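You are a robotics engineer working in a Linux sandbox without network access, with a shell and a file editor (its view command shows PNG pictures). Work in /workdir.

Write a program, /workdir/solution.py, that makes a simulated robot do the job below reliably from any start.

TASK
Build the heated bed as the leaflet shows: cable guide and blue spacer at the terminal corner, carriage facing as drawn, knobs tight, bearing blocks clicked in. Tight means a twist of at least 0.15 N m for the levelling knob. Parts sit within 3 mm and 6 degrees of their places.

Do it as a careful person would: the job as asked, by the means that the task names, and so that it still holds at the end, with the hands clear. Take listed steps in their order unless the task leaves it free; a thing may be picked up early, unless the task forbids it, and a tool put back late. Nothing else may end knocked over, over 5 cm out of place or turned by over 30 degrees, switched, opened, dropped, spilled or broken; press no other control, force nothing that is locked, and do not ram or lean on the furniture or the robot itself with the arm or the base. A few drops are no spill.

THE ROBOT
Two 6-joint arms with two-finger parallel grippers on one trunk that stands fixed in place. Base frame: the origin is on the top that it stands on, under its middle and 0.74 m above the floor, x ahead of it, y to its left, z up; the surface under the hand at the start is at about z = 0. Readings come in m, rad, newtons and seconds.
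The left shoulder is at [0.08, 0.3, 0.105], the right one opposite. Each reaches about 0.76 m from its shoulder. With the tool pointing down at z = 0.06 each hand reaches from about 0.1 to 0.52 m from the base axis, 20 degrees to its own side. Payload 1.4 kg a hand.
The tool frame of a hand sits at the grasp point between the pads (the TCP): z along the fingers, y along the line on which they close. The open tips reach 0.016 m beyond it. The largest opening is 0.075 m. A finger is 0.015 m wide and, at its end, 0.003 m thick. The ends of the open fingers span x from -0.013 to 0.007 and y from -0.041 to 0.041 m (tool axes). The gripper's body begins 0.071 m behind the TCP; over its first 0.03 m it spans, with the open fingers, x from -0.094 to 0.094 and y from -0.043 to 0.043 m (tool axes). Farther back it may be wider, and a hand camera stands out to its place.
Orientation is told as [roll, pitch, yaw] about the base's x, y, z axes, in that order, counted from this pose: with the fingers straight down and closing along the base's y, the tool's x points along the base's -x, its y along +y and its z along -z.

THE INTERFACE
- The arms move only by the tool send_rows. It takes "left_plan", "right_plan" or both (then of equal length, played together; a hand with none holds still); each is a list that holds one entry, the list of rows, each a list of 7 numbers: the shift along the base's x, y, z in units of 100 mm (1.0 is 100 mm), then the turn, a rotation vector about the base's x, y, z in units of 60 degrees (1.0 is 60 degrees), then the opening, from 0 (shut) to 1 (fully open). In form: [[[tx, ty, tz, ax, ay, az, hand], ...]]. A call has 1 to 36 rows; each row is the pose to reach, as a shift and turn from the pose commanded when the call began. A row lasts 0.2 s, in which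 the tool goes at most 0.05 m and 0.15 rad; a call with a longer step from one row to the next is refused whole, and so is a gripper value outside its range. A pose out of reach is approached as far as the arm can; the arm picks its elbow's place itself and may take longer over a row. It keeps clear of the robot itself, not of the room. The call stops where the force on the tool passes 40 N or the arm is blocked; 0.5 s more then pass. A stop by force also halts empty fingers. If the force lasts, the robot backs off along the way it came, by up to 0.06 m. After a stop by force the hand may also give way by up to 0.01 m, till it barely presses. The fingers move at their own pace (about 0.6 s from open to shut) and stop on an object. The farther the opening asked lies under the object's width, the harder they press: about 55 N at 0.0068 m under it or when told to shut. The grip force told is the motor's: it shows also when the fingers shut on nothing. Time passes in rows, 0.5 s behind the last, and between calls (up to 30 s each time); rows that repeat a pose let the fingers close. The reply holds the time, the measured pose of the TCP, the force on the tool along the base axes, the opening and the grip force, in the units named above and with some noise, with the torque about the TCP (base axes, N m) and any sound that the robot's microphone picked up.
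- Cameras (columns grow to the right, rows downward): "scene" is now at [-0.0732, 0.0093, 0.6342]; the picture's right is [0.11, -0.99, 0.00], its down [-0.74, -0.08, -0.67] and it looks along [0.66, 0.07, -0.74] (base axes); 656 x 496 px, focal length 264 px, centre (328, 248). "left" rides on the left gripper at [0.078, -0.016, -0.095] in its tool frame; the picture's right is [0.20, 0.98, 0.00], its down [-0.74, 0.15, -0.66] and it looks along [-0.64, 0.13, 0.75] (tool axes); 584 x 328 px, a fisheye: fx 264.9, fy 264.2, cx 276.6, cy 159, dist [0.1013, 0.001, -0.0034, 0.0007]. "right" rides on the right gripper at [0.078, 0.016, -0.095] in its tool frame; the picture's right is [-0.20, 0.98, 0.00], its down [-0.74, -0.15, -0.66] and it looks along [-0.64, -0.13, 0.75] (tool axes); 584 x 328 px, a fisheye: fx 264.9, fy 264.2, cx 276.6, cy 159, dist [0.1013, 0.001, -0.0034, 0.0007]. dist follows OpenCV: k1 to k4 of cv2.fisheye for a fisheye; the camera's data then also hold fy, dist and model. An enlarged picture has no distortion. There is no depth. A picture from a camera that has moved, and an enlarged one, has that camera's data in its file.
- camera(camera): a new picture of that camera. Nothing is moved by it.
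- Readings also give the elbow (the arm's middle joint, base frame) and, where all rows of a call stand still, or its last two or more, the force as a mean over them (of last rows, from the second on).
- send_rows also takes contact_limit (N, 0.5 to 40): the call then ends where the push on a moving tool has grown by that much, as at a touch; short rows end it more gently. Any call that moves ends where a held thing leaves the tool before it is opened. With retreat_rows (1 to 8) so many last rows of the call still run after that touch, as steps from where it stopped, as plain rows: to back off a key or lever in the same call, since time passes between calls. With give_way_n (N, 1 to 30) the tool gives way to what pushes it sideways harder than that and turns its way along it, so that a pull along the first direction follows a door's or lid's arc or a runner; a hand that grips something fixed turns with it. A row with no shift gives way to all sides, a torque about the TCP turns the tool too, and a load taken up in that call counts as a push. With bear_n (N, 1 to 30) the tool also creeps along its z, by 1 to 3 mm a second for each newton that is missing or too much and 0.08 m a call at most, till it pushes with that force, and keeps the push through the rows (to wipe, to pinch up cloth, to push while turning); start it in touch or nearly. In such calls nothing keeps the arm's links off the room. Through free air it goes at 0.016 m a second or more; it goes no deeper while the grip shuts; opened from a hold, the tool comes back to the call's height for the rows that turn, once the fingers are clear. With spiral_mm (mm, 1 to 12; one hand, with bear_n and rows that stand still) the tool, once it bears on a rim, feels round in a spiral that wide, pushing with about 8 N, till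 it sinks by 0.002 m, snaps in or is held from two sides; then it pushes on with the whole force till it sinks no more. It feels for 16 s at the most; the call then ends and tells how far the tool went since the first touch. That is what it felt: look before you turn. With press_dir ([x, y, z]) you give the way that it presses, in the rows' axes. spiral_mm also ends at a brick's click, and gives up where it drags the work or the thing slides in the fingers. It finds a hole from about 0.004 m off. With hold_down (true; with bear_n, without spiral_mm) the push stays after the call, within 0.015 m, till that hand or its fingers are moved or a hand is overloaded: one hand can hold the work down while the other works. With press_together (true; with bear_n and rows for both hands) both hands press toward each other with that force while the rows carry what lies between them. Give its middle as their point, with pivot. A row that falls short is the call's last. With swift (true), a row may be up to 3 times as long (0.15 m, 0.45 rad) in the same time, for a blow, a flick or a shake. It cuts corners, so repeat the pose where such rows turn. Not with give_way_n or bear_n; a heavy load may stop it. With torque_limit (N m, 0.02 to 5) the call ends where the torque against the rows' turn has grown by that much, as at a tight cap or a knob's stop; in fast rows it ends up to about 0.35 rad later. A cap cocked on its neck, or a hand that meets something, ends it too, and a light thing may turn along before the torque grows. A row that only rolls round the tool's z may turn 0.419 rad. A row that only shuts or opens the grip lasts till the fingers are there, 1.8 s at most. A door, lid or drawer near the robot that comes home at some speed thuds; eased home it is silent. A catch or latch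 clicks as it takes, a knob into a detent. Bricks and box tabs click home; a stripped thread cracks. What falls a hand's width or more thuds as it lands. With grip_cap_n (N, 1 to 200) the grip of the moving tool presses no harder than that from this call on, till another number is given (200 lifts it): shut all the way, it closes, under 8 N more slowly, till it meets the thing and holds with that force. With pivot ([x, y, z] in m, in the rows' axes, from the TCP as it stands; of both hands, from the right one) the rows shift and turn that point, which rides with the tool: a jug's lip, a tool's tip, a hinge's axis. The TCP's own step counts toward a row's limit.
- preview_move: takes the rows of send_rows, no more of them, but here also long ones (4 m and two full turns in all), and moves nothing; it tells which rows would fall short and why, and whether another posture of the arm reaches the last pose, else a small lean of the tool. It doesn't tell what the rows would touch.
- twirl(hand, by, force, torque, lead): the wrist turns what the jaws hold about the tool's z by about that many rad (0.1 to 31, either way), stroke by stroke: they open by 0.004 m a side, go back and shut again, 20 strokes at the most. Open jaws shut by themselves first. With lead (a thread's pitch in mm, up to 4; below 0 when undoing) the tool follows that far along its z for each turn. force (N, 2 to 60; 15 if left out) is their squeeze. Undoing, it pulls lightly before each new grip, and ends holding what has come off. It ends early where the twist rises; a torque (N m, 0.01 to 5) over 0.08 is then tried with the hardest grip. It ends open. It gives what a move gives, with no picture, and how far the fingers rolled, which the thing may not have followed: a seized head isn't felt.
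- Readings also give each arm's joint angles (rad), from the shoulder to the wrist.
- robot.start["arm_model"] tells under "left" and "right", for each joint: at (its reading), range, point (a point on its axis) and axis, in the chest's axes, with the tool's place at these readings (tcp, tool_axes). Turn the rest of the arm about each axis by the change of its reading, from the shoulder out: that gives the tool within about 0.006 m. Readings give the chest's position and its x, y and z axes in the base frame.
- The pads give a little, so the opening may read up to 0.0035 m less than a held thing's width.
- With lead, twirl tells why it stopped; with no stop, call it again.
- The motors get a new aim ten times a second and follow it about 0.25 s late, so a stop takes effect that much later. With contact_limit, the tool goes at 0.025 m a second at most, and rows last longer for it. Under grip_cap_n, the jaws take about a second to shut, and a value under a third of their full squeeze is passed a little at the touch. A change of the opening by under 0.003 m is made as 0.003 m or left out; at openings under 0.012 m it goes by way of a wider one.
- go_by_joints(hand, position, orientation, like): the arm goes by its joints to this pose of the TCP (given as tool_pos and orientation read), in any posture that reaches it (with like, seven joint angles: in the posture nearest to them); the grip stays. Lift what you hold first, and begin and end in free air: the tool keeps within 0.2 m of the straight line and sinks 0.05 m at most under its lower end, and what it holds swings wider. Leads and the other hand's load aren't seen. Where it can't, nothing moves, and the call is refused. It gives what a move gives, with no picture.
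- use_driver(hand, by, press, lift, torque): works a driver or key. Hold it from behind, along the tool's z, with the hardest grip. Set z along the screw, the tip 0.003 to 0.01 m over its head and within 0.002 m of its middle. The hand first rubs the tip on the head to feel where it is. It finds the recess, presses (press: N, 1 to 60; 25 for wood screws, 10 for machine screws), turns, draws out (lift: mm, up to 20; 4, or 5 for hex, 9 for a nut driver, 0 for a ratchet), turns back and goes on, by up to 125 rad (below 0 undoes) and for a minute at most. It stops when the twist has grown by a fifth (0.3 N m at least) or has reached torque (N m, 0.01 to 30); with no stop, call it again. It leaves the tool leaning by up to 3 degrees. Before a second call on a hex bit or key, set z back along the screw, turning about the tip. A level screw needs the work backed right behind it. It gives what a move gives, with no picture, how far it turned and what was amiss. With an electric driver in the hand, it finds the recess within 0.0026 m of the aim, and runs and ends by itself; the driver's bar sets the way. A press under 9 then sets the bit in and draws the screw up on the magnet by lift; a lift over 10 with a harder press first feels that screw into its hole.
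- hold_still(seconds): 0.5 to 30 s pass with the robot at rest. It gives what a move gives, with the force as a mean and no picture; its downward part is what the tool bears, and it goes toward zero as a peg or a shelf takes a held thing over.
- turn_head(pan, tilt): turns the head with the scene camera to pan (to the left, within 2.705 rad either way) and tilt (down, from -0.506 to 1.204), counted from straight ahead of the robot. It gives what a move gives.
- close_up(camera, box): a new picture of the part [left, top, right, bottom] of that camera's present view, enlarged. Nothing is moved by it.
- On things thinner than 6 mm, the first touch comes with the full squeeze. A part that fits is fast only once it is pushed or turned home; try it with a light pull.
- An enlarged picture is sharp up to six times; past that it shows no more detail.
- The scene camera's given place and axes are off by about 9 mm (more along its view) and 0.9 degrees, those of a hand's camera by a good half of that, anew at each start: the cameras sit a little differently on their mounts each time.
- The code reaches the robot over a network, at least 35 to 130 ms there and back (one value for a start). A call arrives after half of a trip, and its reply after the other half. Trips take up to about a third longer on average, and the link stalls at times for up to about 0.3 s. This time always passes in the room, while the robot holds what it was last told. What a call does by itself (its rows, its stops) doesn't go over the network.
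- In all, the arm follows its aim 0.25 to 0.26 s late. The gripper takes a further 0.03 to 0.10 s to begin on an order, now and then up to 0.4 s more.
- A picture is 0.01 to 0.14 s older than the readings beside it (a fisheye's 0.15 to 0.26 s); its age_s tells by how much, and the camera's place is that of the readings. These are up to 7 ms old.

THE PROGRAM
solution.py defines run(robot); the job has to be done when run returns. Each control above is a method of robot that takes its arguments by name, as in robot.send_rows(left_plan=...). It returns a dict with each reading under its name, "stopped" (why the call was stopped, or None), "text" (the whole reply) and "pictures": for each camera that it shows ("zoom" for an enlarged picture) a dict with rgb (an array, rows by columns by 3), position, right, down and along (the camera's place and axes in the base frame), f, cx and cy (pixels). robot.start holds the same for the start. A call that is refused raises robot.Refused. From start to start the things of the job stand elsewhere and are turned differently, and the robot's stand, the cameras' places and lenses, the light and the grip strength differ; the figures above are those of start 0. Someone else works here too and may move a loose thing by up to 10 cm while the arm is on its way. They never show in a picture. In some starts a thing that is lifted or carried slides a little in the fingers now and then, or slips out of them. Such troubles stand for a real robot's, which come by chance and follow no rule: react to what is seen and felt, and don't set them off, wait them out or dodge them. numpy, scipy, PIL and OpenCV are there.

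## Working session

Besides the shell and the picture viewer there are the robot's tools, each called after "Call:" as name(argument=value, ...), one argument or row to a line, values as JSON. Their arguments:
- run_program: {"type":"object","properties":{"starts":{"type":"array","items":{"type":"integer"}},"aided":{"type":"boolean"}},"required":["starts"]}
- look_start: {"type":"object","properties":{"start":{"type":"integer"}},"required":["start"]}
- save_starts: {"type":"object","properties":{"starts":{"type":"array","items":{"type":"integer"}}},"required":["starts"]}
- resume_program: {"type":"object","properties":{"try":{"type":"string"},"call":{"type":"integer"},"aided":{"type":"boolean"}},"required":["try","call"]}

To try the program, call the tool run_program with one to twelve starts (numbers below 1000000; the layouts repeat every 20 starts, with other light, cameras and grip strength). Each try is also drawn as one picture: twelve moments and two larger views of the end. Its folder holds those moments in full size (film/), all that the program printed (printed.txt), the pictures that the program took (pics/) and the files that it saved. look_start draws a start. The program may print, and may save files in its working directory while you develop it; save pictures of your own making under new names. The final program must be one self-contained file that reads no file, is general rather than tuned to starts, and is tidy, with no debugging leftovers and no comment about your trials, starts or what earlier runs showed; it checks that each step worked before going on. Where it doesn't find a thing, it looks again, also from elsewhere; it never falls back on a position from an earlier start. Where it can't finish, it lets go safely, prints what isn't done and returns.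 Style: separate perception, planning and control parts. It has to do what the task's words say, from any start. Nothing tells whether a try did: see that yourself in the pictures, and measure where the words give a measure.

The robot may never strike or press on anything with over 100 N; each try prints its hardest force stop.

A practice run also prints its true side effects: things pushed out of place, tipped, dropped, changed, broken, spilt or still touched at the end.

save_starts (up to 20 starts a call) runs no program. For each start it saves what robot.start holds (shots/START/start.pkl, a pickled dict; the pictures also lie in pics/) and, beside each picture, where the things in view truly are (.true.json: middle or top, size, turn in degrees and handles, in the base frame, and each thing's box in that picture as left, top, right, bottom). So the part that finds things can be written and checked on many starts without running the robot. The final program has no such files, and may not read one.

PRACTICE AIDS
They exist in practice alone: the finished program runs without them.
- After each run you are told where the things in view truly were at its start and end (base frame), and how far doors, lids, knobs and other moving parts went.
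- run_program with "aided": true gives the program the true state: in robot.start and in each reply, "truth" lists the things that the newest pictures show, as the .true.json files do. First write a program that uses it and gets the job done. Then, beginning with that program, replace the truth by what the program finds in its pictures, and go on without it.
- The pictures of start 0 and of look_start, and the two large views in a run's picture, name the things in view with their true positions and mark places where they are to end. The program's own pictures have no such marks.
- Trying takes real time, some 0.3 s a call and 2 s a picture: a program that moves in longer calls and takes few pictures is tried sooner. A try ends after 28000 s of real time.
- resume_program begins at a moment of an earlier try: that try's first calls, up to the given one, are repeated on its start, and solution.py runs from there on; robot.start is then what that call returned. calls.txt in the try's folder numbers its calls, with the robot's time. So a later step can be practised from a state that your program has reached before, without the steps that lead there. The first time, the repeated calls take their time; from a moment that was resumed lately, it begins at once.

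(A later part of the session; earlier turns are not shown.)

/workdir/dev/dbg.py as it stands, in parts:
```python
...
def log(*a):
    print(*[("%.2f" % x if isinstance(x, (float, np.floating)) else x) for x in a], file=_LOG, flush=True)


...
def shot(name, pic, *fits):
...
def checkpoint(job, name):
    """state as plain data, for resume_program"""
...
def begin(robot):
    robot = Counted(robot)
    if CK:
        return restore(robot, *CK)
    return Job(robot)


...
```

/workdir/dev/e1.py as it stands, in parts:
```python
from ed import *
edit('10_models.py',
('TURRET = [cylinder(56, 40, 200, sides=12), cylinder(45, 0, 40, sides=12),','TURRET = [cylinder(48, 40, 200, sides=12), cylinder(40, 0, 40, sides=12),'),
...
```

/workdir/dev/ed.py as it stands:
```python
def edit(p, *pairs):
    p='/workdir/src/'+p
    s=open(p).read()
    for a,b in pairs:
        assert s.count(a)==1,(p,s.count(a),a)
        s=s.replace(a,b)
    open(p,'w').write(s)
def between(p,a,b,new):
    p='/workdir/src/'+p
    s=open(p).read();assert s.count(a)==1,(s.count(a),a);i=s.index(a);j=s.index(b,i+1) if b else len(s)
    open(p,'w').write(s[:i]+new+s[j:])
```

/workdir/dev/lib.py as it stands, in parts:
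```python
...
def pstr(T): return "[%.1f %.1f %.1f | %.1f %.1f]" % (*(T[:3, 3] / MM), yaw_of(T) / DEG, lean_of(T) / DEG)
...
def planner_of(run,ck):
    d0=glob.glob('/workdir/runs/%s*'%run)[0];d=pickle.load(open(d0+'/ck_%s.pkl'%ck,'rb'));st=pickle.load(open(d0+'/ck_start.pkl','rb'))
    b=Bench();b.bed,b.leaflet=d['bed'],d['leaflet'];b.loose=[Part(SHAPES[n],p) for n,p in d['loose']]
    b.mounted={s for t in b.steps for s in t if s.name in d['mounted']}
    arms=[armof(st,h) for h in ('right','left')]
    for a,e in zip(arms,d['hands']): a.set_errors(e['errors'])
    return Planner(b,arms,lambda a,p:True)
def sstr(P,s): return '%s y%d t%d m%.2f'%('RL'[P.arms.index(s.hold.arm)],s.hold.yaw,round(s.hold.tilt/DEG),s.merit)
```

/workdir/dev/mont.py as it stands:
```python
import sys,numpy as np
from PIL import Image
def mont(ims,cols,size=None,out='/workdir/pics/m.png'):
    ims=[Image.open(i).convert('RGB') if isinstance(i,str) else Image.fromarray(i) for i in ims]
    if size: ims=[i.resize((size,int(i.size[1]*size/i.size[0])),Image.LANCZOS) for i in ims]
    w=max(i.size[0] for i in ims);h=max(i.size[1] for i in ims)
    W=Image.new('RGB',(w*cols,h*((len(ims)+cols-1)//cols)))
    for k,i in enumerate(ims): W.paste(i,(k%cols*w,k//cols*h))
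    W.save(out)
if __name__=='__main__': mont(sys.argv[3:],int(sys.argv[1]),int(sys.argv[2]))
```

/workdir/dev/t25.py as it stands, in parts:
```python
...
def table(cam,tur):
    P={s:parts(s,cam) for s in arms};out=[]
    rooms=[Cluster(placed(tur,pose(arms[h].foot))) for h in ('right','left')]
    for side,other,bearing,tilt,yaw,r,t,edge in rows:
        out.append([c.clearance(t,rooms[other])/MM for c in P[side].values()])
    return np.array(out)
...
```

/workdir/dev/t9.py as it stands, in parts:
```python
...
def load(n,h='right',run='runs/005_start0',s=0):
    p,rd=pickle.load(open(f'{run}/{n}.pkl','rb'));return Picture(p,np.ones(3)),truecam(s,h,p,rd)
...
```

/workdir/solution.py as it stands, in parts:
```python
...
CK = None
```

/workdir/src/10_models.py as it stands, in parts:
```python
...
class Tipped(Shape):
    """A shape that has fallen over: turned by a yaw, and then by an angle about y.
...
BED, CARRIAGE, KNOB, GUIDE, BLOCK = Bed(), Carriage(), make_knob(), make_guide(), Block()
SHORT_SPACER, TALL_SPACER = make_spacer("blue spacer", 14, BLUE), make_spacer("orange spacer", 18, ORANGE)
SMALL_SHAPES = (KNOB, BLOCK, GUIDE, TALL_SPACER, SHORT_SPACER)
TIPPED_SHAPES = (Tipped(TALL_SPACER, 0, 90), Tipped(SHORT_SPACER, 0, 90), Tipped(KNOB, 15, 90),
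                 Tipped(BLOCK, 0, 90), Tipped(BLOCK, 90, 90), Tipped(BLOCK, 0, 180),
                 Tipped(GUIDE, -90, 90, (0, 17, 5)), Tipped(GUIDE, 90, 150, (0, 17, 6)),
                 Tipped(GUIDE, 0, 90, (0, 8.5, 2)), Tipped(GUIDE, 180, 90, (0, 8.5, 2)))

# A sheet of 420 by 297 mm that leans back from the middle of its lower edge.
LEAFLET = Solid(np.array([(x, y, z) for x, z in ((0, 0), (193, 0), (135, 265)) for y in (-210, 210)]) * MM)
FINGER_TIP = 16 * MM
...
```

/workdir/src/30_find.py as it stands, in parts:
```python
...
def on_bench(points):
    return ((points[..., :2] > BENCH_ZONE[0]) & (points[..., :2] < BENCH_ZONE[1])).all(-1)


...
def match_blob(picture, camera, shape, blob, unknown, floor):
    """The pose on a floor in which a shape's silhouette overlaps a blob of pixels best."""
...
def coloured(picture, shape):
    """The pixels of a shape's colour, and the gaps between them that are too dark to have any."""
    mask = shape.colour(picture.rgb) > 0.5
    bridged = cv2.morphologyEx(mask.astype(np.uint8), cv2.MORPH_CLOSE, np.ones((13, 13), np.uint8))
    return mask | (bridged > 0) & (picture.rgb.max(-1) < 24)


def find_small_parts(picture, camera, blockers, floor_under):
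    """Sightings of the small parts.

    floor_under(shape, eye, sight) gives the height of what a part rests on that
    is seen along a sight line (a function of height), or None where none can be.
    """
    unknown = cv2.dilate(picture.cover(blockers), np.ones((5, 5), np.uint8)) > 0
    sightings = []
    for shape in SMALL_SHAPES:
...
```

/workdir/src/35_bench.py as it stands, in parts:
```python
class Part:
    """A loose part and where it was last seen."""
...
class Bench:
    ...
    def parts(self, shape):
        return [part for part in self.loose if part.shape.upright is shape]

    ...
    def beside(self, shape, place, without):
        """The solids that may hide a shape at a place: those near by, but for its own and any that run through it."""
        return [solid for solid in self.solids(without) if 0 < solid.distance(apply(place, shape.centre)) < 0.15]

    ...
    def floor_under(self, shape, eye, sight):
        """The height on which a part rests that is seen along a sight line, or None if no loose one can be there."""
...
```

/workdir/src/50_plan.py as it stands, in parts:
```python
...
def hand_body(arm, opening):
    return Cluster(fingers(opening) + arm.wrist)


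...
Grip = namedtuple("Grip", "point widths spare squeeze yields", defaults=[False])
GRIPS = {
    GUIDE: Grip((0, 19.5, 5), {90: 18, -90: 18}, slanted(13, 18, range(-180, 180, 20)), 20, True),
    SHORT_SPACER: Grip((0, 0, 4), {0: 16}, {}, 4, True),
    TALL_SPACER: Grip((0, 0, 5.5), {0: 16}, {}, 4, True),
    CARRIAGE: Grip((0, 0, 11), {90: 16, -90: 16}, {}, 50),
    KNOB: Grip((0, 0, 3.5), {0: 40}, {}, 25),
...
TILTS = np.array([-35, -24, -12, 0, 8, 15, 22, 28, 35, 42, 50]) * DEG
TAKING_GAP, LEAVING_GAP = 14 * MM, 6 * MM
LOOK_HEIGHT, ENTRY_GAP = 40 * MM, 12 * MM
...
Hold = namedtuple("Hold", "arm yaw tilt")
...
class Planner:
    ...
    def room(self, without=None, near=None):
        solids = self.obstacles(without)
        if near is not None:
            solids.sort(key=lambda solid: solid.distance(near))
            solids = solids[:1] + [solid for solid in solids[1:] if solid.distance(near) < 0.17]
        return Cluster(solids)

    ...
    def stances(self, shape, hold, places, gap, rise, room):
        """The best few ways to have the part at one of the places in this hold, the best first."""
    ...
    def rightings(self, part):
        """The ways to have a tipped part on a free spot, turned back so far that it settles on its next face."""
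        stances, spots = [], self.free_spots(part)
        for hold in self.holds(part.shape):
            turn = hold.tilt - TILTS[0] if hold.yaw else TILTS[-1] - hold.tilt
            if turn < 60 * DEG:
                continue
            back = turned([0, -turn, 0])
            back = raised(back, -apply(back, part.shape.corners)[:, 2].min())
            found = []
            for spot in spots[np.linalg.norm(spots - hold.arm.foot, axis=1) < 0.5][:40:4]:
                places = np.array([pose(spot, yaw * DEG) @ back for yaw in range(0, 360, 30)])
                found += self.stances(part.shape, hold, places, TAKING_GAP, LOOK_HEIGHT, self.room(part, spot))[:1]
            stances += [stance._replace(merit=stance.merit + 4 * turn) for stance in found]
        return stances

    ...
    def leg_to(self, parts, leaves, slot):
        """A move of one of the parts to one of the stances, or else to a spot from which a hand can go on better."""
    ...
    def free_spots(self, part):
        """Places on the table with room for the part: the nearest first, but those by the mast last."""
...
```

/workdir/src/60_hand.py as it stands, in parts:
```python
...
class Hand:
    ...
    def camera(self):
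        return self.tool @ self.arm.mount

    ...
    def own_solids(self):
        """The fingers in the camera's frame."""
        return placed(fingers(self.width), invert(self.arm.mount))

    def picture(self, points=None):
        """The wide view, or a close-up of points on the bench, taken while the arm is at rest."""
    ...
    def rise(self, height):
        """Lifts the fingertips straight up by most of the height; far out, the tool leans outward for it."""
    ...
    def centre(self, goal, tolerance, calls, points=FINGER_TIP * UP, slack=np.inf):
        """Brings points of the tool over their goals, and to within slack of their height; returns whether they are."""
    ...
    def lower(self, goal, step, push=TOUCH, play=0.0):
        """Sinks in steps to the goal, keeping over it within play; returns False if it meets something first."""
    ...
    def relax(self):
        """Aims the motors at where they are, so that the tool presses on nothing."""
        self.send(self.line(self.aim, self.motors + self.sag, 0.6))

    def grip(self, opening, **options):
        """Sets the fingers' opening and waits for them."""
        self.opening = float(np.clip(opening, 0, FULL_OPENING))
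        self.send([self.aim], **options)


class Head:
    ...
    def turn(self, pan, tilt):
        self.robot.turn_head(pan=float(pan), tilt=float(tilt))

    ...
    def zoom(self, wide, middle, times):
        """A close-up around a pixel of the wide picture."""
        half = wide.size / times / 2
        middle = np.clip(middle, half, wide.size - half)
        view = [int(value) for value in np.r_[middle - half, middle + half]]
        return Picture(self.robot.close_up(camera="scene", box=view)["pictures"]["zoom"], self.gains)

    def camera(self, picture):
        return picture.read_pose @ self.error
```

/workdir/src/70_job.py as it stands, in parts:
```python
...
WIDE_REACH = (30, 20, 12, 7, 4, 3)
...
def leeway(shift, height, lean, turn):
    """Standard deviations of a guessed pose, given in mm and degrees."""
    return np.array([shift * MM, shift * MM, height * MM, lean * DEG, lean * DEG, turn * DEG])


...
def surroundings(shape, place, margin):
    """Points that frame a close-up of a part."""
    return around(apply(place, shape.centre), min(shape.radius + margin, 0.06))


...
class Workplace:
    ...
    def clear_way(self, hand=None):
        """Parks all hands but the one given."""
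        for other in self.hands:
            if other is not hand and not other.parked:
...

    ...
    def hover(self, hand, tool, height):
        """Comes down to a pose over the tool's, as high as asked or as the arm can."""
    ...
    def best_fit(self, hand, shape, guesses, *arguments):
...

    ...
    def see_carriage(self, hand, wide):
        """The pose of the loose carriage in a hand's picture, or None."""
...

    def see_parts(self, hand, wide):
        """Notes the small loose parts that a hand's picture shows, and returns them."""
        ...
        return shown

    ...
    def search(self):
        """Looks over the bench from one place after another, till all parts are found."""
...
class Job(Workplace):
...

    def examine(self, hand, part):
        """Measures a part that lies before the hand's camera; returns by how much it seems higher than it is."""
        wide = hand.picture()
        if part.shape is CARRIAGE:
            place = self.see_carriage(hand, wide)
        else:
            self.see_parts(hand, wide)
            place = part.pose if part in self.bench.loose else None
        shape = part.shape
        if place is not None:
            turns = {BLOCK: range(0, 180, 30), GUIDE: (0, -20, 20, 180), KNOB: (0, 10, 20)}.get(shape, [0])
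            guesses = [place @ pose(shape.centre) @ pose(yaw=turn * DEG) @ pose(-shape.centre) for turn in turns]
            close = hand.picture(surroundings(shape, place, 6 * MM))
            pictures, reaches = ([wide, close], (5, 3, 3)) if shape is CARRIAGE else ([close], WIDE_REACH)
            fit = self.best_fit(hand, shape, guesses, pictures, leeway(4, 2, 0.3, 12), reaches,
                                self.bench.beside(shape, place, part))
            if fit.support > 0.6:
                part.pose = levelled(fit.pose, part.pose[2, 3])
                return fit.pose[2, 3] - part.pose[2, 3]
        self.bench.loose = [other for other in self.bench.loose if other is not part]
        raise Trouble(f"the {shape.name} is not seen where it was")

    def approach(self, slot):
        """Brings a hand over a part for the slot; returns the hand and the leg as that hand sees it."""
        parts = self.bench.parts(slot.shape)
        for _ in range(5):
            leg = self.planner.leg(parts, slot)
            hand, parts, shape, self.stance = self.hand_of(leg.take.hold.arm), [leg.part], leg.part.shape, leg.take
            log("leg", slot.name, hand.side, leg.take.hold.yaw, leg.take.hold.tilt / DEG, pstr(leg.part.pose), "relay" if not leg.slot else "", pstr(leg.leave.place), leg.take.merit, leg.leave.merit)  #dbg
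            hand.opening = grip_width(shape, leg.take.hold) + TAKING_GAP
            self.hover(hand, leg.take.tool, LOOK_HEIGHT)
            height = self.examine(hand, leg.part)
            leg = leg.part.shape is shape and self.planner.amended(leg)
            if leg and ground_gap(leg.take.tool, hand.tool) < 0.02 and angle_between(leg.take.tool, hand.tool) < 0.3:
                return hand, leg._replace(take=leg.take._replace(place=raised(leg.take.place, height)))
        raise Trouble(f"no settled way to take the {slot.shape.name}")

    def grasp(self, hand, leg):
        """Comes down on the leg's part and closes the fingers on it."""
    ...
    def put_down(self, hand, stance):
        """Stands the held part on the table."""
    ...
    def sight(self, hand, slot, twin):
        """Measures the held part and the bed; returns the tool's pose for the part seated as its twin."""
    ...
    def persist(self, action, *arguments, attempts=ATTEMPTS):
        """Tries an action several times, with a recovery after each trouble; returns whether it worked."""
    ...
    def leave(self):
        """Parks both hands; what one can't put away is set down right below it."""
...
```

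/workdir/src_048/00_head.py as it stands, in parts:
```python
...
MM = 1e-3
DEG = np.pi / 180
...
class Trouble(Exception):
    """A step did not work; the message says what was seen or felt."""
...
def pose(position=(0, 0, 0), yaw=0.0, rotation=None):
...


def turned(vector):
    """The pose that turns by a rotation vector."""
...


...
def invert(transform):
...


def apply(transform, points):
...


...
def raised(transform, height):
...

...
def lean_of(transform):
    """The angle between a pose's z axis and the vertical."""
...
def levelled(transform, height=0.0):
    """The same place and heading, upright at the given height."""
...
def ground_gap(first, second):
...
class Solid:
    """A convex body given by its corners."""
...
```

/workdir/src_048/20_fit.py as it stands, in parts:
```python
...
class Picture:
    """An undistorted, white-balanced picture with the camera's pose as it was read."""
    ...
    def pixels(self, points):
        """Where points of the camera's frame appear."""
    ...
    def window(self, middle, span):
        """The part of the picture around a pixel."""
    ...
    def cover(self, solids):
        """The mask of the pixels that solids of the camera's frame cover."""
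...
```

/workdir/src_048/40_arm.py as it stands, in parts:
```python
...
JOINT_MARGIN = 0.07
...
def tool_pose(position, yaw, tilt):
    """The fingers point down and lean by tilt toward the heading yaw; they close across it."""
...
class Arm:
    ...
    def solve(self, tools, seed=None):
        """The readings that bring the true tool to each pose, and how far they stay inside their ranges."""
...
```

```bash
cd /workdir/dev; cat > t18.py <<'EOF'
"""t18.py RUNS: small-part classification in the wide pictures taken before examine fits"""
from lib import *
from PIL import Image
def wides(run):
    d=glob.glob('/workdir/runs/%s*'%run)[0];index=[(j,json.load(open(j))) for j in sorted(glob.glob(d+'/pics/*zoom.json'))]
    keys=np.array([[m['f'],m['cx'],m['cy'],*m['position']] for j,m in index]);f=open(d+'/fits.pkl','rb');last=None
    while True:
        try: r=pickle.load(f)
        except EOFError: return
        if r['shape'] in('heated bed','carriage') or abs(r['leeway'][0]-.004)>1e-9: continue
        k=np.argmin(abs(keys-r['pics'][0]).sum(1))
        if k==last: continue
        last=k
        P=lambda k:Picture(dict(index[k][1],rgb=np.array(Image.open(index[k][0][:-4]+'png').convert('RGB'))),r['gains'])
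        r['wide'],r['close']=P(k-1),P(k);r['own']=[Solid(c) for c in r['blockers'][:10]]
        yield r
if __name__=='__main__':
    n=0;bad=[];ov=[];t0=time.time()
    for run in sys.argv[1:]:
        for r in wides(run):
            def floor(shape,eye,sight):
                p=sight(0.01)
                return 0.0 if on_bench(p) else None
            target=(r['camera']@r['guess'])
            for s in find_small_parts(r['wide'],r['camera'],r['own'],floor):
                n+=1;is_t=s.shape.upright.name==r['shape'] and ground_gap(s.pose,target)<.025
                if is_t: ov.append(s.overlap)
                if s.shape.upright is not s.shape:
                    print(run,r['tag'],s.shape.name,pstr(s.pose),'%.2f'%s.overlap,'TARGET' if is_t else '')
                    u=r['wide'].pixels(apply(invert(r['camera'])@s.pose,s.shape.centre))
                    w=r['wide'].window(u,70);bad.append(w.rgb.clip(0,255).astype('u1'))
    print(n,'sightings',time.time()-t0,'s; target overlaps',np.percentile(ov,[0,5,25,50,75,100]),len(ov))
    for i,b in enumerate(bad[:24]): Image.fromarray(b).save('/tmp/bad%02d.png'%i)
EOF
rm -f /tmp/bad*.png; python3 t18.py 048_start140 048_start142 048_start143 048_start146 048_start148 048_start152 048_start153 048_start154 048_start155 048_start156 048_start157 048_start158 2>&1 | tail -60
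```

```text
048_start140 246 t2 knob [272.8 192.6 -0.0 | 0.0 0.0] 0.78 
048_start140 424 t2 knob [394.5 18.3 -0.0 | 120.0 0.0] 0.72 
048_start142 21 t2 knob [262.9 17.1 -0.0 | 90.0 0.0] 0.77 
048_start142 441 t2 knob [365.4 102.0 -0.0 | 30.0 0.0] 0.74 
048_start143 209 t3 bearing block [477.8 -210.5 -0.0 | -90.0 0.0] 0.84 
048_start143 209 t3 bearing block [499.3 -319.1 -0.0 | -15.0 0.0] 0.89 
048_start143 403 t2 knob [326.4 -58.4 0.0 | 90.0 0.0] 0.77 
048_start146 208 t0 orange spacer [447.4 -53.9 0.0 | 90.0 0.0] 0.73 
048_start146 394 t2 knob [435.8 -47.4 -0.0 | 75.0 0.0] 0.80 
048_start148 219 t0 orange spacer [365.2 -69.4 -0.0 | 150.0 0.0] 0.78 
048_start153 21 t2 knob [344.8 -262.2 -0.0 | 90.0 0.0] 0.70 
048_start153 89 t2 knob [429.3 -122.1 -0.0 | 105.0 0.0] 0.75 
048_start153 447 t2 knob [413.8 -27.9 -0.0 | 150.0 0.0] 0.84 
048_start154 29 t2 knob [310.2 150.4 -0.0 | 90.0 0.0] 0.76 
048_start154 508 t2 knob [389.6 -60.0 -0.0 | 90.0 0.0] 0.77 
048_start155 42 t2 knob [443.8 -346.4 -0.0 | 90.0 0.0] 0.77 
048_start155 149 t6 cable guide [296.5 62.9 -0.0 | 0.0 0.0] 0.77 
048_start155 417 t2 knob [494.0 17.4 -0.0 | 90.0 0.0] 0.78 
048_start156 22 t3 bearing block [433.9 -133.7 -0.0 | 165.0 0.0] 0.86 
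048_start156 61 t8 cable guide [437.8 6.2 0.0 | -90.0 0.0] 0.91 
048_start157 151 t2 knob [377.9 -174.7 -0.0 | 30.0 0.0] 0.72 
048_start157 336 t3 bearing block [573.5 -192.4 -0.0 | -90.0 0.0] 0.90 
048_start157 394 t2 knob [368.2 55.3 -0.0 | 120.0 0.0] 0.76 
048_start158 42 t2 knob [259.3 -208.2 -0.0 | 60.0 0.0] 0.71 
048_start158 200 t6 cable guide [299.0 -4.9 0.0 | 0.0 0.0] 0.87 
048_start158 398 t2 knob [497.4 -9.4 -0.0 | 45.0 0.0] 0.84 
048_start158 422 t2 knob [596.1 -34.6 -0.0 | 0.0 0.0] 0.86 
048_start158 422 t2 knob [479.4 -182.0 -0.0 | 120.0 0.0] 0.87 
798 sightings 64.64853286743164 s; target overlaps [0.82 0.87 0.91 0.92 0.94 0.99] 175
```

```bash
cd /workdir/dev; python3 - <<'EOF'
from ed import *
between('30_find.py','def find_small_parts(',None,'''def find_small_parts(picture, camera, blockers, floor_under, kinds=SMALL_KINDS):
    """Sightings of small parts; each kind is a list of the shapes in which one may lie, the likeliest first.

    floor_under(shape, eye, sight) gives the height of what a part rests on that
    is seen along a sight line (a function of height), or None where none can be.
    """
    unknown = cv2.dilate(picture.cover(blockers), np.ones((5, 5), np.uint8)) > 0
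    sightings = []
    for kind in kinds:
        shape = kind[0].upright
        mask = (coloured(picture, shape) & ~unknown).astype(np.uint8)
        count, labels, boxes, middles = cv2.connectedComponentsWithStats(mask)
        for label in range(1, count):
            sight = partial(picture.ground_point, camera, middles[label])
            radius = shape.radius * picture.f / np.linalg.norm(sight(shape.centre[2]) - camera[:3, 3])
            if radius < 4 or boxes[label, cv2.CC_STAT_AREA] < 0.3 * radius ** 2:
                continue
            floor = floor_under(shape, camera[:3, 3], sight)
            if floor is None:
                continue
            blob = np.zeros(mask.shape, np.uint8)
            contours = cv2.findContours((labels == label).astype(np.uint8), cv2.RETR_EXTERNAL, cv2.CHAIN_APPROX_SIMPLE)
            blob = cv2.drawContours(blob, contours[0], -1, 1, cv2.FILLED) > 0
            for lying in kind:
                sighting = match_blob(picture, camera, lying, blob, unknown, floor)
                if sighting.overlap > (0.5 if lying is shape else 0.75):
                    sightings.append(sighting)
                    unknown = unknown | blob
                    break
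    return sightings
''')
edit('10_models.py',('''                 Tipped(GUIDE, 0, 90, (0, 8.5, 2)), Tipped(GUIDE, 180, 90, (0, 8.5, 2)))
''','''                 Tipped(GUIDE, 0, 90, (0, 8.5, 2)), Tipped(GUIDE, 180, 90, (0, 8.5, 2)))
SMALL_KINDS = [[shape] + [lying for lying in TIPPED_SHAPES if lying.upright is shape] for shape in SMALL_SHAPES]
'''))
between('70_job.py','''    def examine(self, hand, part):''','''    def approach(self, slot):''','''    def measure(self, hand, part, wide):
        """The shape in which a part lies before the hand's camera, and its fit."""
        shape, place = part.shape, part.pose
        turns = {BLOCK: range(0, 180, 30), GUIDE: (0, -20, 20, 180), KNOB: (0, 10, 20)}.get(shape, [0])
        guesses = [place @ pose(shape.centre) @ pose(yaw=turn * DEG) @ pose(-shape.centre) for turn in turns]
        close = hand.picture(surroundings(shape, place, 6 * MM))
        pictures, reaches = ([wide, close], (5, 3, 3)) if shape is CARRIAGE else ([close], WIDE_REACH)
        arguments = pictures, leeway(4, 2, 0.3, 12), reaches, self.bench.beside(shape, place, part)
        fit = self.best_fit(hand, shape, guesses, *arguments)
        if fit.support > 0.85:
            return shape, fit
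        choices = [(fit.support + 0.1, shape, fit)]
        for lying in [lying for lying in TIPPED_SHAPES if lying.upright is shape.upright]:
            for seen in find_small_parts(close, hand.camera, hand.own_solids(), lambda *_: place[2, 3], [[lying]]):
                fit = self.fit(hand, lying, seen.pose, *arguments)
                choices.append((fit.support, lying, fit))
        return max(choices, key=lambda choice: choice[0])[1:]

    def examine(self, hand, part):
        """Measures a part that lies before the hand's camera; returns by how much it seems higher than it is."""
        wide = hand.picture()
        if part.shape is CARRIAGE:
            place = self.see_carriage(hand, wide)
            seen = place is not None
            part.pose = levelled(place) if seen else part.pose
        else:
            self.see_parts(hand, wide)
            seen = part in self.bench.loose
        if seen:
            part.shape, fit = self.measure(hand, part, wide)
            if fit.support > 0.6:
                part.pose = levelled(fit.pose, part.pose[2, 3])
                return fit.pose[2, 3] - part.pose[2, 3]
        self.bench.loose = [other for other in self.bench.loose if other is not part]
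        raise Trouble(f"the {part.shape.name} is not seen where it was")

''')
EOF
```

```text
(no output)
```

```bash
cd /workdir/dev; python3 - <<'EOF'
from ed import *
edit('70_job.py',
('''    def measure(self, hand, part, wide):
        """The shape in which a part lies before the hand's camera, and its fit."""
        shape, place = part.shape, part.pose
''','''    def measure(self, hand, part, place, wide):
        """The shape in which a part lies near a place before the hand's camera, and its fit."""
        shape = part.shape
'''),
('''            seen = place is not None
            part.pose = levelled(place) if seen else part.pose
''',''),
('''            seen = part in self.bench.loose
        if seen:
            part.shape, fit = self.measure(hand, part, wide)
''','''            place = part.pose if part in self.bench.loose else None
        if place is not None:
            part.shape, fit = self.measure(hand, part, place, wide)
'''))
EOF
cat > tipper.py <<'EOF'


RNG = np.random.default_rng(int(abs(hash(time.time())) % 1000))


def truths(job, word):
    T = job.robot.camera(camera="scene").get("truth") or []
    return [(x["name"], x["centre"], x["yaw"], x.get("tilt")) for x in T if word in x["name"]]


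def tip(job, part, yaw, sense):
    """practice only: lays a part over, letting it fall the last bit"""
    P, shape = job.planner, part.shape
    old = GRIPS[shape]
    if yaw not in old.widths:
        GRIPS[shape] = Grip((0, 8.5, 3), {yaw: 35}, {}, 20)
    slot = next(s for step in job.bench.steps for s in step if s.shape is shape)
    try:
        for _ in range(3):
            leaves = []
            for arm in P.arms:
                hold = Hold(arm, yaw, TILTS[0] if sense > 0 else TILTS[-1])
                over = pose(yaw=yaw * DEG) @ turned([0, -sense * 85 * DEG, 0]) @ pose(yaw=-yaw * DEG)
                over = raised(over, -apply(over, shape.corners)[:, 2].min())
                spots = P.free_spots(part)
                for spot in spots[np.linalg.norm(spots - arm.foot, axis=1) < 0.5][:12:3]:
                    places = np.array([pose(spot, y * DEG) @ over for y in RNG.uniform(0, 360, 12)])
                    leaves += [s._replace(merit=RNG.uniform(-0.3, 0)) for s in P.stances(shape, hold, places, TAKING_GAP, LOOK_HEIGHT, P.room(part, spot))]
            P.leg = lambda parts, slot: P.leg_to([part], leaves, None)
            hand, leg = job.approach(slot)
            job.grasp(hand, leg)
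            job.bench.loose.remove(leg.part)
            hand.rise(18 * MM)
            if lean_of(leg.leave.place) < 0.5:
                job.put_down(hand, leg.leave)
                part = job.bench.loose[-1]
                continue
            job.hover(hand, leg.leave.place @ invert(hand.load.in_tool), 8 * MM)
            job.bench.loose.append(Part(shape, levelled(hand.tool @ hand.load.in_tool @ pose(shape.centre))))
            hand.grip(hand.width + 14 * MM)
            hand.load = None
            hand.rise(45 * MM)
            job.see_parts(hand, hand.picture())
            log("TIPPED", shape.name, yaw, sense)
            return job.bench.loose[-1]
    finally:
        GRIPS[shape] = old
        P.__dict__.pop("leg", None)


def tip_some(job, start):
    b = job.bench
    job.search()
    g = [(90, 1), (90, -1), (0, 1), (180, 1), (-90, 1), (-90, -1), (0, -1), (180, -1)][start % 8]
    todo = [(b.parts(GUIDE)[0], *g), (b.parts(SHORT_SPACER)[0], 0, 1), (b.parts(TALL_SPACER)[0], 0, -1),
            (b.parts(BLOCK)[0], 0, 1), (b.parts(BLOCK)[1], 90, -1), (b.parts(KNOB)[0], 0, 1)]
    for t in todo:
        try:
            if t[0] in b.loose:
                tip(job, *t)
        except Trouble as e:
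            log("TIP FAILED", t[0].shape.name, e)
            job.persist(lambda: None) if not setattr(job, "upset", True) else 0
    job.clear_way()
    job.head.turn(-0.3, 1.0)
    log("TRUTH", [t for t in truths(job, "") if t[3] and t[3] > 5])
    shot("alltipped", job.head.wide())
EOF
cat > x17.py <<'EOF'


def run(robot):
    job = begin(robot)
    try:
        if not CK:
            job.persist(job.prepare)
            tip_some(job, int(abs(job.bench.bed[0, 3]) * 1e5))
            checkpoint(job, "tipped")
    except Exception:
        log(traceback.format_exc())
        print("failed")
EOF
python3 build.py dev/tipper.py dev/x17.py
```

```text
2534 lines
```

Call:
run_program(
  starts=[140,142,143,146],
  aided=true,
)

```text
start 140: the program ran to its end; ended at 52 s after 44 calls; force stops 0; side effects: none; picture: runs/049_start140/film.png
truly, at the start (base frame, m): heated bed middle [0.337, 0.079, 0.017], turned -98.0 degrees; cable guide middle [0.261, -0.076, 0.009], turned -102.0 degrees; short spacer middle [0.184, -0.162, 0.007], turned -26.0 degrees; tall spacer middle [0.236, -0.205, 0.009], turned 34.0 degrees; tall spacer middle [0.212, -0.121, 0.009], turned -67.0 degrees; tall spacer middle [0.301, -0.198, 0.009], turned 10.0 degrees; bed carriage middle [0.301, 0.373, 0.014], turned 91.0 degrees; levelling knob middle [0.306, -0.289, 0.007], turned -72.0 degrees; levelling knob middle [0.456, -0.113, 0.007], turned -100.0 degrees; levelling knob middle [0.389, -0.098, 0.007], turned -151.0 degrees; levelling knob middle [0.384, -0.204, 0.007], turned 29.0 degrees; bearing block middle [0.496, -0.182, 0.013], turned 165.0 degrees; bearing block middle [0.563, -0.173, 0.013], turned 79.0 degrees; bearing block middle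 [0.61, -0.293, 0.013], turned 43.0 degrees; leaflet middle [0.619, 0.09, 0.133], turned -90.0 degrees
truly, at the end (base frame, m): heated bed middle [0.337, 0.079, 0.017], turned -98.0 degrees; cable guide middle [0.261, -0.076, 0.009], turned -102.0 degrees; short spacer middle [0.184, -0.162, 0.007], turned -26.0 degrees; tall spacer middle [0.236, -0.205, 0.009], turned 34.0 degrees; tall spacer middle [0.212, -0.121, 0.009], turned -67.0 degrees; tall spacer middle [0.301, -0.198, 0.009], turned 10.0 degrees; bed carriage middle [0.301, 0.373, 0.014], turned 91.0 degrees; levelling knob middle [0.306, -0.289, 0.007], turned -72.0 degrees; levelling knob middle [0.456, -0.113, 0.007], turned -100.0 degrees; levelling knob middle [0.389, -0.098, 0.007], turned -151.0 degrees; levelling knob middle [0.384, -0.204, 0.007], turned 29.0 degrees; bearing block middle [0.496, -0.182, 0.013], turned 165.0 degrees; bearing block middle [0.563, -0.173, 0.013], turned 79.0 degrees; bearing block middle [0.61, -0.293, 0.013], turned 43.0 degrees; leaflet middle [0.619, 0.09, 0.133], turned -90.0 degrees
failed

start 142: the program ran to its end; ended at 132 s after 115 calls; force stops 0; side effects: none; picture: runs/049_start142/film.png
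truly, at the start (base frame, m): heated bed middle [0.296, 0.192, 0.017], turned -99.0 degrees; cable guide middle [0.162, -0.014, 0.009], turned 137.0 degrees; short spacer middle [0.116, -0.11, 0.007], turned -58.0 degrees; tall spacer middle [0.205, -0.108, 0.009], turned 39.0 degrees; tall spacer middle [0.224, -0.069, 0.009], turned 105.0 degrees; tall spacer middle [0.17, -0.067, 0.009], turned 162.0 degrees; bed carriage middle [0.261, 0.529, 0.014], turned 138.0 degrees; levelling knob middle [0.296, -0.262, 0.007], turned -8.0 degrees; levelling knob middle [0.275, 0.02, 0.007], turned -179.0 degrees; levelling knob middle [0.376, -0.134, 0.007], turned -96.0 degrees; levelling knob middle [0.347, -0.072, 0.007], turned -102.0 degrees; bearing block middle [0.368, 0.01, 0.013], turned 39.0 degrees; bearing block middle [0.546, -0.092, 0.013], turned -94.0 degrees; bearing block middle [0.474, -0.121, 0.013], turned 95.0 degrees; leaflet middle [0.578, 0.179, 0.133], turned -86.0 degrees
truly, at the end (base frame, m): heated bed middle [0.296, 0.192, 0.017], turned -99.0 degrees; cable guide middle [0.177, -0.163, 0.009], turned 127.0 degrees; short spacer middle [0.116, -0.11, 0.007], turned -58.0 degrees; tall spacer middle [0.205, -0.108, 0.009], turned 39.0 degrees; tall spacer middle [0.224, -0.069, 0.009], turned 105.0 degrees; tall spacer middle [0.17, -0.067, 0.009], turned 162.0 degrees; bed carriage middle [0.261, 0.529, 0.014], turned 138.0 degrees; levelling knob middle [0.296, -0.262, 0.007], turned -8.0 degrees; levelling knob middle [0.275, 0.02, 0.007], turned -179.0 degrees; levelling knob middle [0.376, -0.134, 0.007], turned -96.0 degrees; levelling knob middle [0.347, -0.072, 0.007], turned -102.0 degrees; bearing block middle [0.368,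 0.01, 0.013], turned 39.0 degrees; bearing block middle [0.546, -0.092, 0.013], turned -94.0 degrees; bearing block middle [0.474, -0.121, 0.013], turned 95.0 degrees; filament guide middle [0.235, -0.752, 0.045], turned -90.0 degrees; spool roller middle [0.235, -0.804, 0.02], turned 0.0 degrees
failed

start 143: the program ran to its end; ended at 166 s after 141 calls; force stops 0; side effects: none; picture: runs/049_start143/film.png
truly, at the start (base frame, m): heated bed middle [0.28, 0.037, 0.017], turned -107.0 degrees; cable guide middle [0.238, -0.213, 0.009], turned 117.0 degrees; short spacer middle [0.243, -0.335, 0.007], turned -148.0 degrees; tall spacer middle [0.151, -0.205, 0.009], turned 132.0 degrees; tall spacer middle [0.333, -0.155, 0.009], turned -63.0 degrees; tall spacer middle [0.144, -0.162, 0.009], turned 30.0 degrees; bed carriage middle [0.267, 0.334, 0.014], turned 72.0 degrees; levelling knob middle [0.251, -0.452, 0.007], turned -79.0 degrees; levelling knob middle [0.326, -0.235, 0.007], turned 4.0 degrees; levelling knob middle [0.39, -0.24, 0.007], turned 38.0 degrees; levelling knob middle [0.312, -0.326, 0.007], turned -102.0 degrees; bearing block middle [0.462, -0.207, 0.013], turned -112.0 degrees; bearing block middle [0.486, -0.319, 0.013], turned -14.0 degrees; bearing block middle [0.555, -0.288, 0.013], turned 76.0 degrees; leaflet middle [0.591, 0.066, 0.133], turned -89.0 degrees
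truly, at the end (base frame, m): heated bed middle [0.28, 0.037, 0.017], turned -107.0 degrees; cable guide middle [0.238, -0.213, 0.009], turned 117.0 degrees; short spacer middle [0.243, -0.335, 0.007], turned -148.0 degrees; tall spacer middle [0.151, -0.205, 0.009], turned 132.0 degrees; tall spacer middle [0.273, -0.143, 0.008], turned 49.0 degrees; tall spacer middle [0.144, -0.162, 0.009], turned 30.0 degrees; bed carriage middle [0.267, 0.334, 0.014], turned 72.0 degrees; levelling knob middle [0.251, -0.452, 0.007], turned -79.0 degrees; levelling knob middle [0.326, -0.235, 0.007], turned 4.0 degrees; levelling knob middle [0.377, -0.296, 0.007], turned -75.0 degrees; levelling knob middle [0.312, -0.326, 0.007], turned -102.0 degrees; bearing block middle [0.462, -0.207, 0.013], turned -112.0 degrees; bearing block middle [0.466, -0.317, 0.013], turned 162.0 degrees; bearing block middle [0.396, -0.331, 0.011], turned 77.0 degrees; filament guide middle [0.235, -0.902, 0.045], turned -90.0 degrees

start 146: the program ran to its end; ended at 54 s after 43 calls; force stops 0; side effects: none; picture: runs/049_start146/film.png
truly, at the start (base frame, m): heated bed middle [0.351, 0.022, 0.017], turned -6.0 degrees; cable guide middle [0.263, -0.214, 0.009], turned -114.0 degrees; short spacer middle [0.34, -0.367, 0.007], turned -54.0 degrees; tall spacer middle [0.053, -0.157, 0.009], turned -105.0 degrees; tall spacer middle [0.184, -0.093, 0.009], turned -92.0 degrees; tall spacer middle [0.345, -0.21, 0.009], turned -91.0 degrees; bed carriage middle [0.242, 0.346, 0.014], turned -98.0 degrees; levelling knob middle [0.386, -0.43, 0.007], turned -94.0 degrees; levelling knob middle [0.38, -0.146, 0.007], turned -79.0 degrees; levelling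 knob middle [0.271, -0.141, 0.007], turned -76.0 degrees; levelling knob middle [0.474, -0.3, 0.007], turned -66.0 degrees; bearing block middle [0.441, -0.165, 0.013], turned -110.0 degrees; bearing block middle [0.445, -0.217, 0.013], turned -22.0 degrees; bearing block middle [0.479, -0.367, 0.013], turned -74.0 degrees; leaflet middle [0.603, -0.003, 0.133], turned -92.0 degrees
truly, at the end (base frame, m): heated bed middle [0.351, 0.022, 0.017], turned -6.0 degrees; cable guide middle [0.263, -0.214, 0.009], turned -114.0 degrees; short spacer middle [0.34, -0.367, 0.007], turned -54.0 degrees; tall spacer middle [0.053, -0.157, 0.009], turned -105.0 degrees; tall spacer middle [0.184, -0.093, 0.009], turned -92.0 degrees; tall spacer middle [0.345, -0.21, 0.009], turned -91.0 degrees; bed carriage middle [0.242, 0.346, 0.014], turned -98.0 degrees; levelling knob middle [0.38, -0.146, 0.007], turned -79.0 degrees; levelling knob middle [0.271, -0.141, 0.007], turned -76.0 degrees; levelling knob middle [0.474, -0.3, 0.007], turned -66.0 degrees; bearing block middle [0.441, -0.165, 0.013], turned -110.0 degrees; bearing block middle [0.445, -0.217, 0.013], turned -22.0 degrees; bearing block middle [0.479, -0.367, 0.013], turned -74.0 degrees; leaflet middle [0.603, -0.003, 0.133], turned -92.0 degrees
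failed
```

```bash
cd /workdir; for s in 140 142 143 146; do echo == $s; grep -v "^   \.\|  fit\|misfits\|preview\|tile\|  parts" runs/049_start$s/log.txt | cut -c1-220 | tail -22; done
```

```text
== 140
bed d001 [335.0 95.3 -5.3 | -97.6 0.2] 0.99
leaflet [520.0 112.0 0.0 | 0.0 0.0] True
Traceback (most recent call last):
  File "solution.py", line 2528, in run
    tip_some(job, int(abs(job.bench.bed[0, 3]) * 1e5))
    ~~~~~~~~^^^^^^^^^^^^^^^^^^^^^^^^^^^^^^^^^^^^^^^^^^
  File "solution.py", line 2513, in tip_some
    tip(job, *t)
    ~~~^^^^^^^^^
  File "solution.py", line 2483, in tip
    hand, leg = job.approach(slot)
                ~~~~~~~~~~~~^^^^^^
  File "solution.py", line 1967, in approach
    hand, parts, shape, self.stance = self.hand_of(leg.take.hold.arm), [leg.part], leg.part.shape, leg.take
                                                   ^^^^^^^^
AttributeError: 'NoneType' object has no attribute 'take'

== 142
bed d001 [291.8 194.3 -10.2 | -98.8 0.6] 0.99
leaflet [480.0 172.0 0.0 | 4.0 0.0] True
leg cable guide right -90 8.00 [164.4 -5.9 -0.0 | 135.0 0.0] relay [210.0 -166.5 0.0 | 180.0 0.0] 0.86 0.77
  in tool [-17.2 -0.1 23.8 | 90.2 171.8] -> [-16.4 0.5 26.3 | 90.1 170.3] [-0.14 -0.18 -2.51  1.54  0.09  0.02]
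leg cable guide right 90 -35.00 [209.8 -166.8 0.0 | -180.0 0.0] relay [210.0 -175.0 8.9 | -123.4 85.0] -0.60 -0.01
TIPPED cable guide 90 1
TIP FAILED blue spacer no hand reaches the part's place
Traceback (most recent call last):
  File "solution.py", line 2528, in run
    tip_some(job, int(abs(job.bench.bed[0, 3]) * 1e5))
    ~~~~~~~~^^^^^^^^^^^^^^^^^^^^^^^^^^^^^^^^^^^^^^^^^^
  File "solution.py", line 2513, in tip_some
    tip(job, *t)
    ~~~^^^^^^^^^
  File "solution.py", line 2483, in tip
    hand, leg = job.approach(slot)
                ~~~~~~~~~~~~^^^^^^
  File "solution.py", line 1967, in approach
    hand, parts, shape, self.stance = self.hand_of(leg.take.hold.arm), [leg.part], leg.part.shape, leg.take
                                                   ^^^^^^^^
AttributeError: 'NoneType' object has no attribute 'take'

== 143
bed d001 [285.5 35.0 1.9 | -105.7 0.9] 0.99
leaflet [500.0 76.0 0.0 | 0.0 0.0] True
TIP FAILED cable guide no hand reaches the part's place
TIP FAILED blue spacer no hand reaches the part's place
leg orange spacer 1 right 0 50.00 [342.5 -155.9 0.0 | 0.0 0.0] relay [285.0 -150.0 7.9 | 138.1 85.0] -1.63 -0.03
TIPPED orange spacer 0 -1
leg bearing block 1 right 0 -35.00 [563.6 -286.9 0.0 | 75.0 0.0] relay [410.0 -325.0 10.9 | 81.6 85.0] -1.07 -0.00
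TIPPED bearing block 0 1
leg bearing block 1 right 90 50.00 [489.6 -323.3 -0.0 | 165.0 0.0] relay [485.0 -275.0 15.9 | 162.4 85.0] -0.57 -0.03
TIPPED bearing block 90 -1
leg knob 1 right 0 -35.00 [396.9 -244.7 0.0 | 15.0 0.0] relay [410.0 -275.0 19.8 | 45.9 85.0] -1.00 -0.09
TIPPED knob 0 1
TRUTH [('tall spacer', [0.273, -0.143, 0.008], 49.0, 90), ('levelling knob', [0.377, -0.296, 0.007], -75.0, 180), ('bearing block', [0.466, -0.317, 0.013], 162.0, 180), ('bearing block', [0.396, -0.331, 0.011], 77.0, 90)
CHECKPOINT tipped calls 141 time 164.20 real 168
== 146
bed d001 [362.5 38.9 9.6 | -5.3 1.7] 0.99
leaflet [524.0 16.0 0.0 | 0.0 0.0] True
Traceback (most recent call last):
  File "solution.py", line 2528, in run
    tip_some(job, int(abs(job.bench.bed[0, 3]) * 1e5))
    ~~~~~~~~^^^^^^^^^^^^^^^^^^^^^^^^^^^^^^^^^^^^^^^^^^
  File "solution.py", line 2513, in tip_some
    tip(job, *t)
    ~~~^^^^^^^^^
  File "solution.py", line 2483, in tip
    hand, leg = job.approach(slot)
                ~~~~~~~~~~~~^^^^^^
  File "solution.py", line 1967, in approach
    hand, parts, shape, self.stance = self.hand_of(leg.take.hold.arm), [leg.part], leg.part.shape, leg.take
                                                   ^^^^^^^^
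AttributeError: 'NoneType' object has no attribute 'take'
```

```bash
cd /workdir/dev; cat > t19.py <<'EOF'
from lib import *
P=planner_of('048_start140','prepared')
arm=P.arms[0]
body=hand_body(arm,0.03);bt=body.corners[body.corners[:,2]<0]
for t in (-42,-38,-35,-30,-24,35,42,46,50,54,58):
    tool=tool_pose([0,0,0],0,t*DEG)@pose([-0.5*MM,0,-FINGER_TIP])
    c=apply(tool,bt);k=c[:,2].argmin()
    print(t,'lowest rel. to tips %.1f'%(c[k,2]/MM),bt[k]/MM, 'cam z %.1f'%((tool@arm.mount)[2,3]/MM))
# reach map: tilt vs radius vs heading
for t in (-35,-24,42,50):
    print('tilt',t)
    for r in (0.2,0.26,0.32,0.38,0.44,0.5,0.56):
        tools=np.array([tool_pose(arm.foot+[r,0,0.008],y*DEG,t*DEG)@pose([0,0,-FINGER_TIP]) for y in range(-180,180,15)])
        j,room=arm.solve(tools);room=np.minimum(room,arm.solve(raised(tools,.02),j)[1])
        print('  r',r,''.join('#' if x>JOINT_MARGIN else '.' for x in room))
EOF
python3 t19.py
```

```text
-42 lowest rel. to tips -15.4 [-98. -15. -52.] cam z 145.0
-38 lowest rel. to tips -7.1 [-98. -15. -52.] cam z 145.9
-35 lowest rel. to tips -0.8 [-98. -15. -52.] cam z 146.1
-30 lowest rel. to tips 9.6 [-98. -15. -52.] cam z 145.5
-24 lowest rel. to tips 17.6 [-37. -15. -20.] cam z 143.4
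35 lowest rel. to tips 25.5 [ 93.48  -1.34 -80.2 ] cam z 49.9
42 lowest rel. to tips 9.3 [ 93.48  -1.34 -80.2 ] cam z 32.8
46 lowest rel. to tips -0.1 [ 93.48  -1.34 -80.2 ] cam z 22.8
50 lowest rel. to tips -9.7 [ 116.64    3.48 -107.33] cam z 12.6
54 lowest rel. to tips -21.5 [ 116.64    3.48 -107.33] cam z 2.5
58 lowest rel. to tips -33.1 [ 116.64    3.48 -107.33] cam z -7.7
tilt -35
  r 0.2 ..#######......#######..
  r 0.26 ...#####........#####...
  r 0.32 ...####..........####...
  r 0.38 ....###...........###...
  r 0.44 ....##.............##...
  r 0.5 ....#..............##...
  r 0.56 ........................
tilt -24
  r 0.2 ...##################...
  r 0.26 ...#######.....######...
  r 0.32 ...#####........#####...
  r 0.38 ....###..........####...
  r 0.44 ....##............###...
  r 0.5 ....#...................
  r 0.56 ........................
tilt 42
  r 0.2 ......############......
  r 0.26 ......############......
  r 0.32 ......############......
  r 0.38 ......#############.....
  r 0.44 .......###########......
  r 0.5 ........#########.......
  r 0.56 .........#######........
tilt 50
  r 0.2 .......##########.......
  r 0.26 .......###########......
  r 0.32 ......############......
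  r 0.38 ......############......
  r 0.44 .......###########......
  r 0.5 ........#########.......
  r 0.56 .........#######........
```

```bash
cd /workdir/dev; python3 - <<'EOF'
from ed import *
edit('50_plan.py',
('''            turn = hold.tilt - TILTS[0] if hold.yaw else TILTS[-1] - hold.tilt
''','''            turn = hold.tilt - LOW_TILTS[0] if hold.yaw else LOW_TILTS[1] - hold.tilt
'''),
('''TAKING_GAP, LEAVING_GAP =''','''# The tilts between which the gripper's slides and the camera keep clear of the table.
LOW_TILTS = (-35 * DEG, 45 * DEG)
TAKING_GAP, LEAVING_GAP ='''))
s=open('tipper.py').read()
s=s.replace("TILTS[0] if sense > 0 else TILTS[-1])","TILTS[0] if sense > 0 else TILTS[-2])").replace("-sense * 85 * DEG","-(80 if sense > 0 else -77) * DEG")
s=s.replace("P.leg = lambda parts, slot: P.leg_to([part], leaves, None)","""def leg_(parts, slot):
                leg = P.leg_to([part], leaves, None)
                if not leg:
                    raise Trouble("no leg")
                return leg
            P.leg = leg_""")
s=s.replace("8 * MM)\n","8 * MM)\n            hand.lower(raised(leg.leave.place @ invert(hand.load.in_tool), -2 * MM), 3 * MM, 4.0)\n            hand.relax()\n") if 0 else s.replace("invert(hand.load.in_tool), 8 * MM)\n","invert(hand.load.in_tool), 8 * MM)\n            hand.lower(raised(leg.leave.place @ invert(hand.load.in_tool), -2 * MM), 3 * MM, 4.0)\n            hand.relax()\n")
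open('tipper.py','w').write(s)
EOF
cat > t20.py <<'EOF'
"""offline: righting plans for random tipped parts"""
from lib import *
rng=np.random.default_rng(0)
for run in sys.argv[1:]:
    P=planner_of(run,'prepared');b=P.bench
    for T in TIPPED_SHAPES:
        part=b.parts(T.upright)[0];old=(part.shape,part.pose)
        slot=next(s for st in b.steps for s in st if s.shape is T.upright)
        part.shape,part.pose=T,pose(part.pose[:3,3],rng.uniform(0,6.28))
        out=[];t0=time.time()
        for k in range(3):
            try: leg=P.leg([part],slot)
            except Trouble as e: out.append(str(e));break
            out.append('%s -> lean %.0f m%.2f d%.0f'%(sstr(P,leg.take),lean_of(leg.leave.place)/DEG,leg.leave.merit,ground_gap(leg.leave.place,part.pose)/MM))
            if lean_of(leg.leave.place)>.5: break
            part.pose=leg.leave.place
        print(run,T.name,out,'%.1fs'%(time.time()-t0))
        part.shape,part.pose=old
EOF
python3 t20.py 048_start140 048_start143 048_start146
```

```text
048_start140 t0 orange spacer ['R y180 t42 m0.04 -> lean 77 m5.32 d129'] 2.8s
048_start140 t1 blue spacer ['L y180 t42 m0.00 -> lean 77 m5.04 d32'] 2.8s
048_start140 t2 knob ['R y0 t15 m0.85 -> lean 0 m0.78 d310', 'L y180 t50 m-0.10 -> lean 85 m5.51 d251'] 8.5s
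048_start140 t3 bearing block ['R y0 t35 m0.15 -> lean 0 m-0.19 d225', 'R y0 t-35 m-0.68 -> lean 80 m5.39 d0'] 10.6s
048_start140 t4 bearing block ['no hand can take a bearing block where it lies and bring it to its place'] 3.4s
048_start140 t5 bearing block ['R y0 t35 m-0.30 -> lean 0 m-0.22 d225', 'R y0 t-35 m-0.54 -> lean 80 m5.39 d0'] 9.9s
048_start140 t6 cable guide ['R y180 t42 m0.14 -> lean 77 m4.65 d42'] 2.4s
048_start140 t7 cable guide ['R y180 t35 m0.20 -> lean 70 m4.96 d12'] 2.6s
048_start140 t8 cable guide ['R y180 t42 m0.05 -> lean 77 m3.92 d42'] 2.6s
048_start140 t9 cable guide ['R y0 t-24 m-0.30 -> lean 69 m4.33 d42'] 2.8s
048_start143 t0 orange spacer ['L y180 t35 m0.33 -> lean 70 m4.94 d161'] 3.3s
048_start143 t1 blue spacer ['R y0 t-24 m-0.64 -> lean 69 m4.89 d100'] 3.1s
048_start143 t2 knob ['R y0 t-24 m-0.80 -> lean 69 m4.93 d60'] 3.6s
048_start143 t3 bearing block ['R y0 t28 m0.49 -> lean 0 m-0.06 d132', 'R y0 t-35 m-0.59 -> lean 80 m5.41 d0'] 9.9s
048_start143 t4 bearing block ['no hand can take a bearing block where it lies and bring it to its place'] 3.2s
048_start143 t5 bearing block ['R y0 t42 m-0.09 -> lean 0 m-0.53 d161', 'R y0 t-35 m-0.51 -> lean 80 m5.31 d0'] 8.5s
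048_start143 t6 cable guide ['R y0 t-24 m-0.06 -> lean 69 m4.90 d166'] 2.4s
048_start143 t7 cable guide ['R y180 t42 m-0.12 -> lean 77 m5.27 d12'] 2.4s
048_start143 t8 cable guide ['R y0 t-24 m-0.08 -> lean 69 m4.73 d166'] 2.4s
048_start143 t9 cable guide ['R y0 t-24 m-0.24 -> lean 69 m4.73 d166'] 2.4s
048_start146 t0 orange spacer ['R y180 t42 m0.13 -> lean 77 m5.33 d29'] 2.3s
048_start146 t1 blue spacer ['R y180 t42 m-0.09 -> lean 77 m5.17 d73'] 2.3s
048_start146 t2 knob ['R y180 t42 m-0.08 -> lean 77 m5.37 d203'] 2.3s
048_start146 t3 bearing block ['R y180 t42 m-0.08 -> lean 77 m5.25 d51'] 2.5s
048_start146 t4 bearing block ['R y180 t42 m-0.03 -> lean 77 m5.23 d7'] 2.7s
048_start146 t5 bearing block ['R y180 t42 m0.05 -> lean 77 m5.25 d51'] 2.6s
048_start146 t6 cable guide ['R y0 t-24 m-0.03 -> lean 69 m4.90 d123'] 2.8s
048_start146 t7 cable guide ['R y0 t-24 m-0.02 -> lean 69 m4.92 d123'] 2.5s
048_start146 t8 cable guide ['R y0 t-24 m-0.75 -> lean 69 m4.58 d123'] 3.0s
048_start146 t9 cable guide ['R y180 t42 m-0.04 -> lean 77 m4.00 d10'] 2.8s
```

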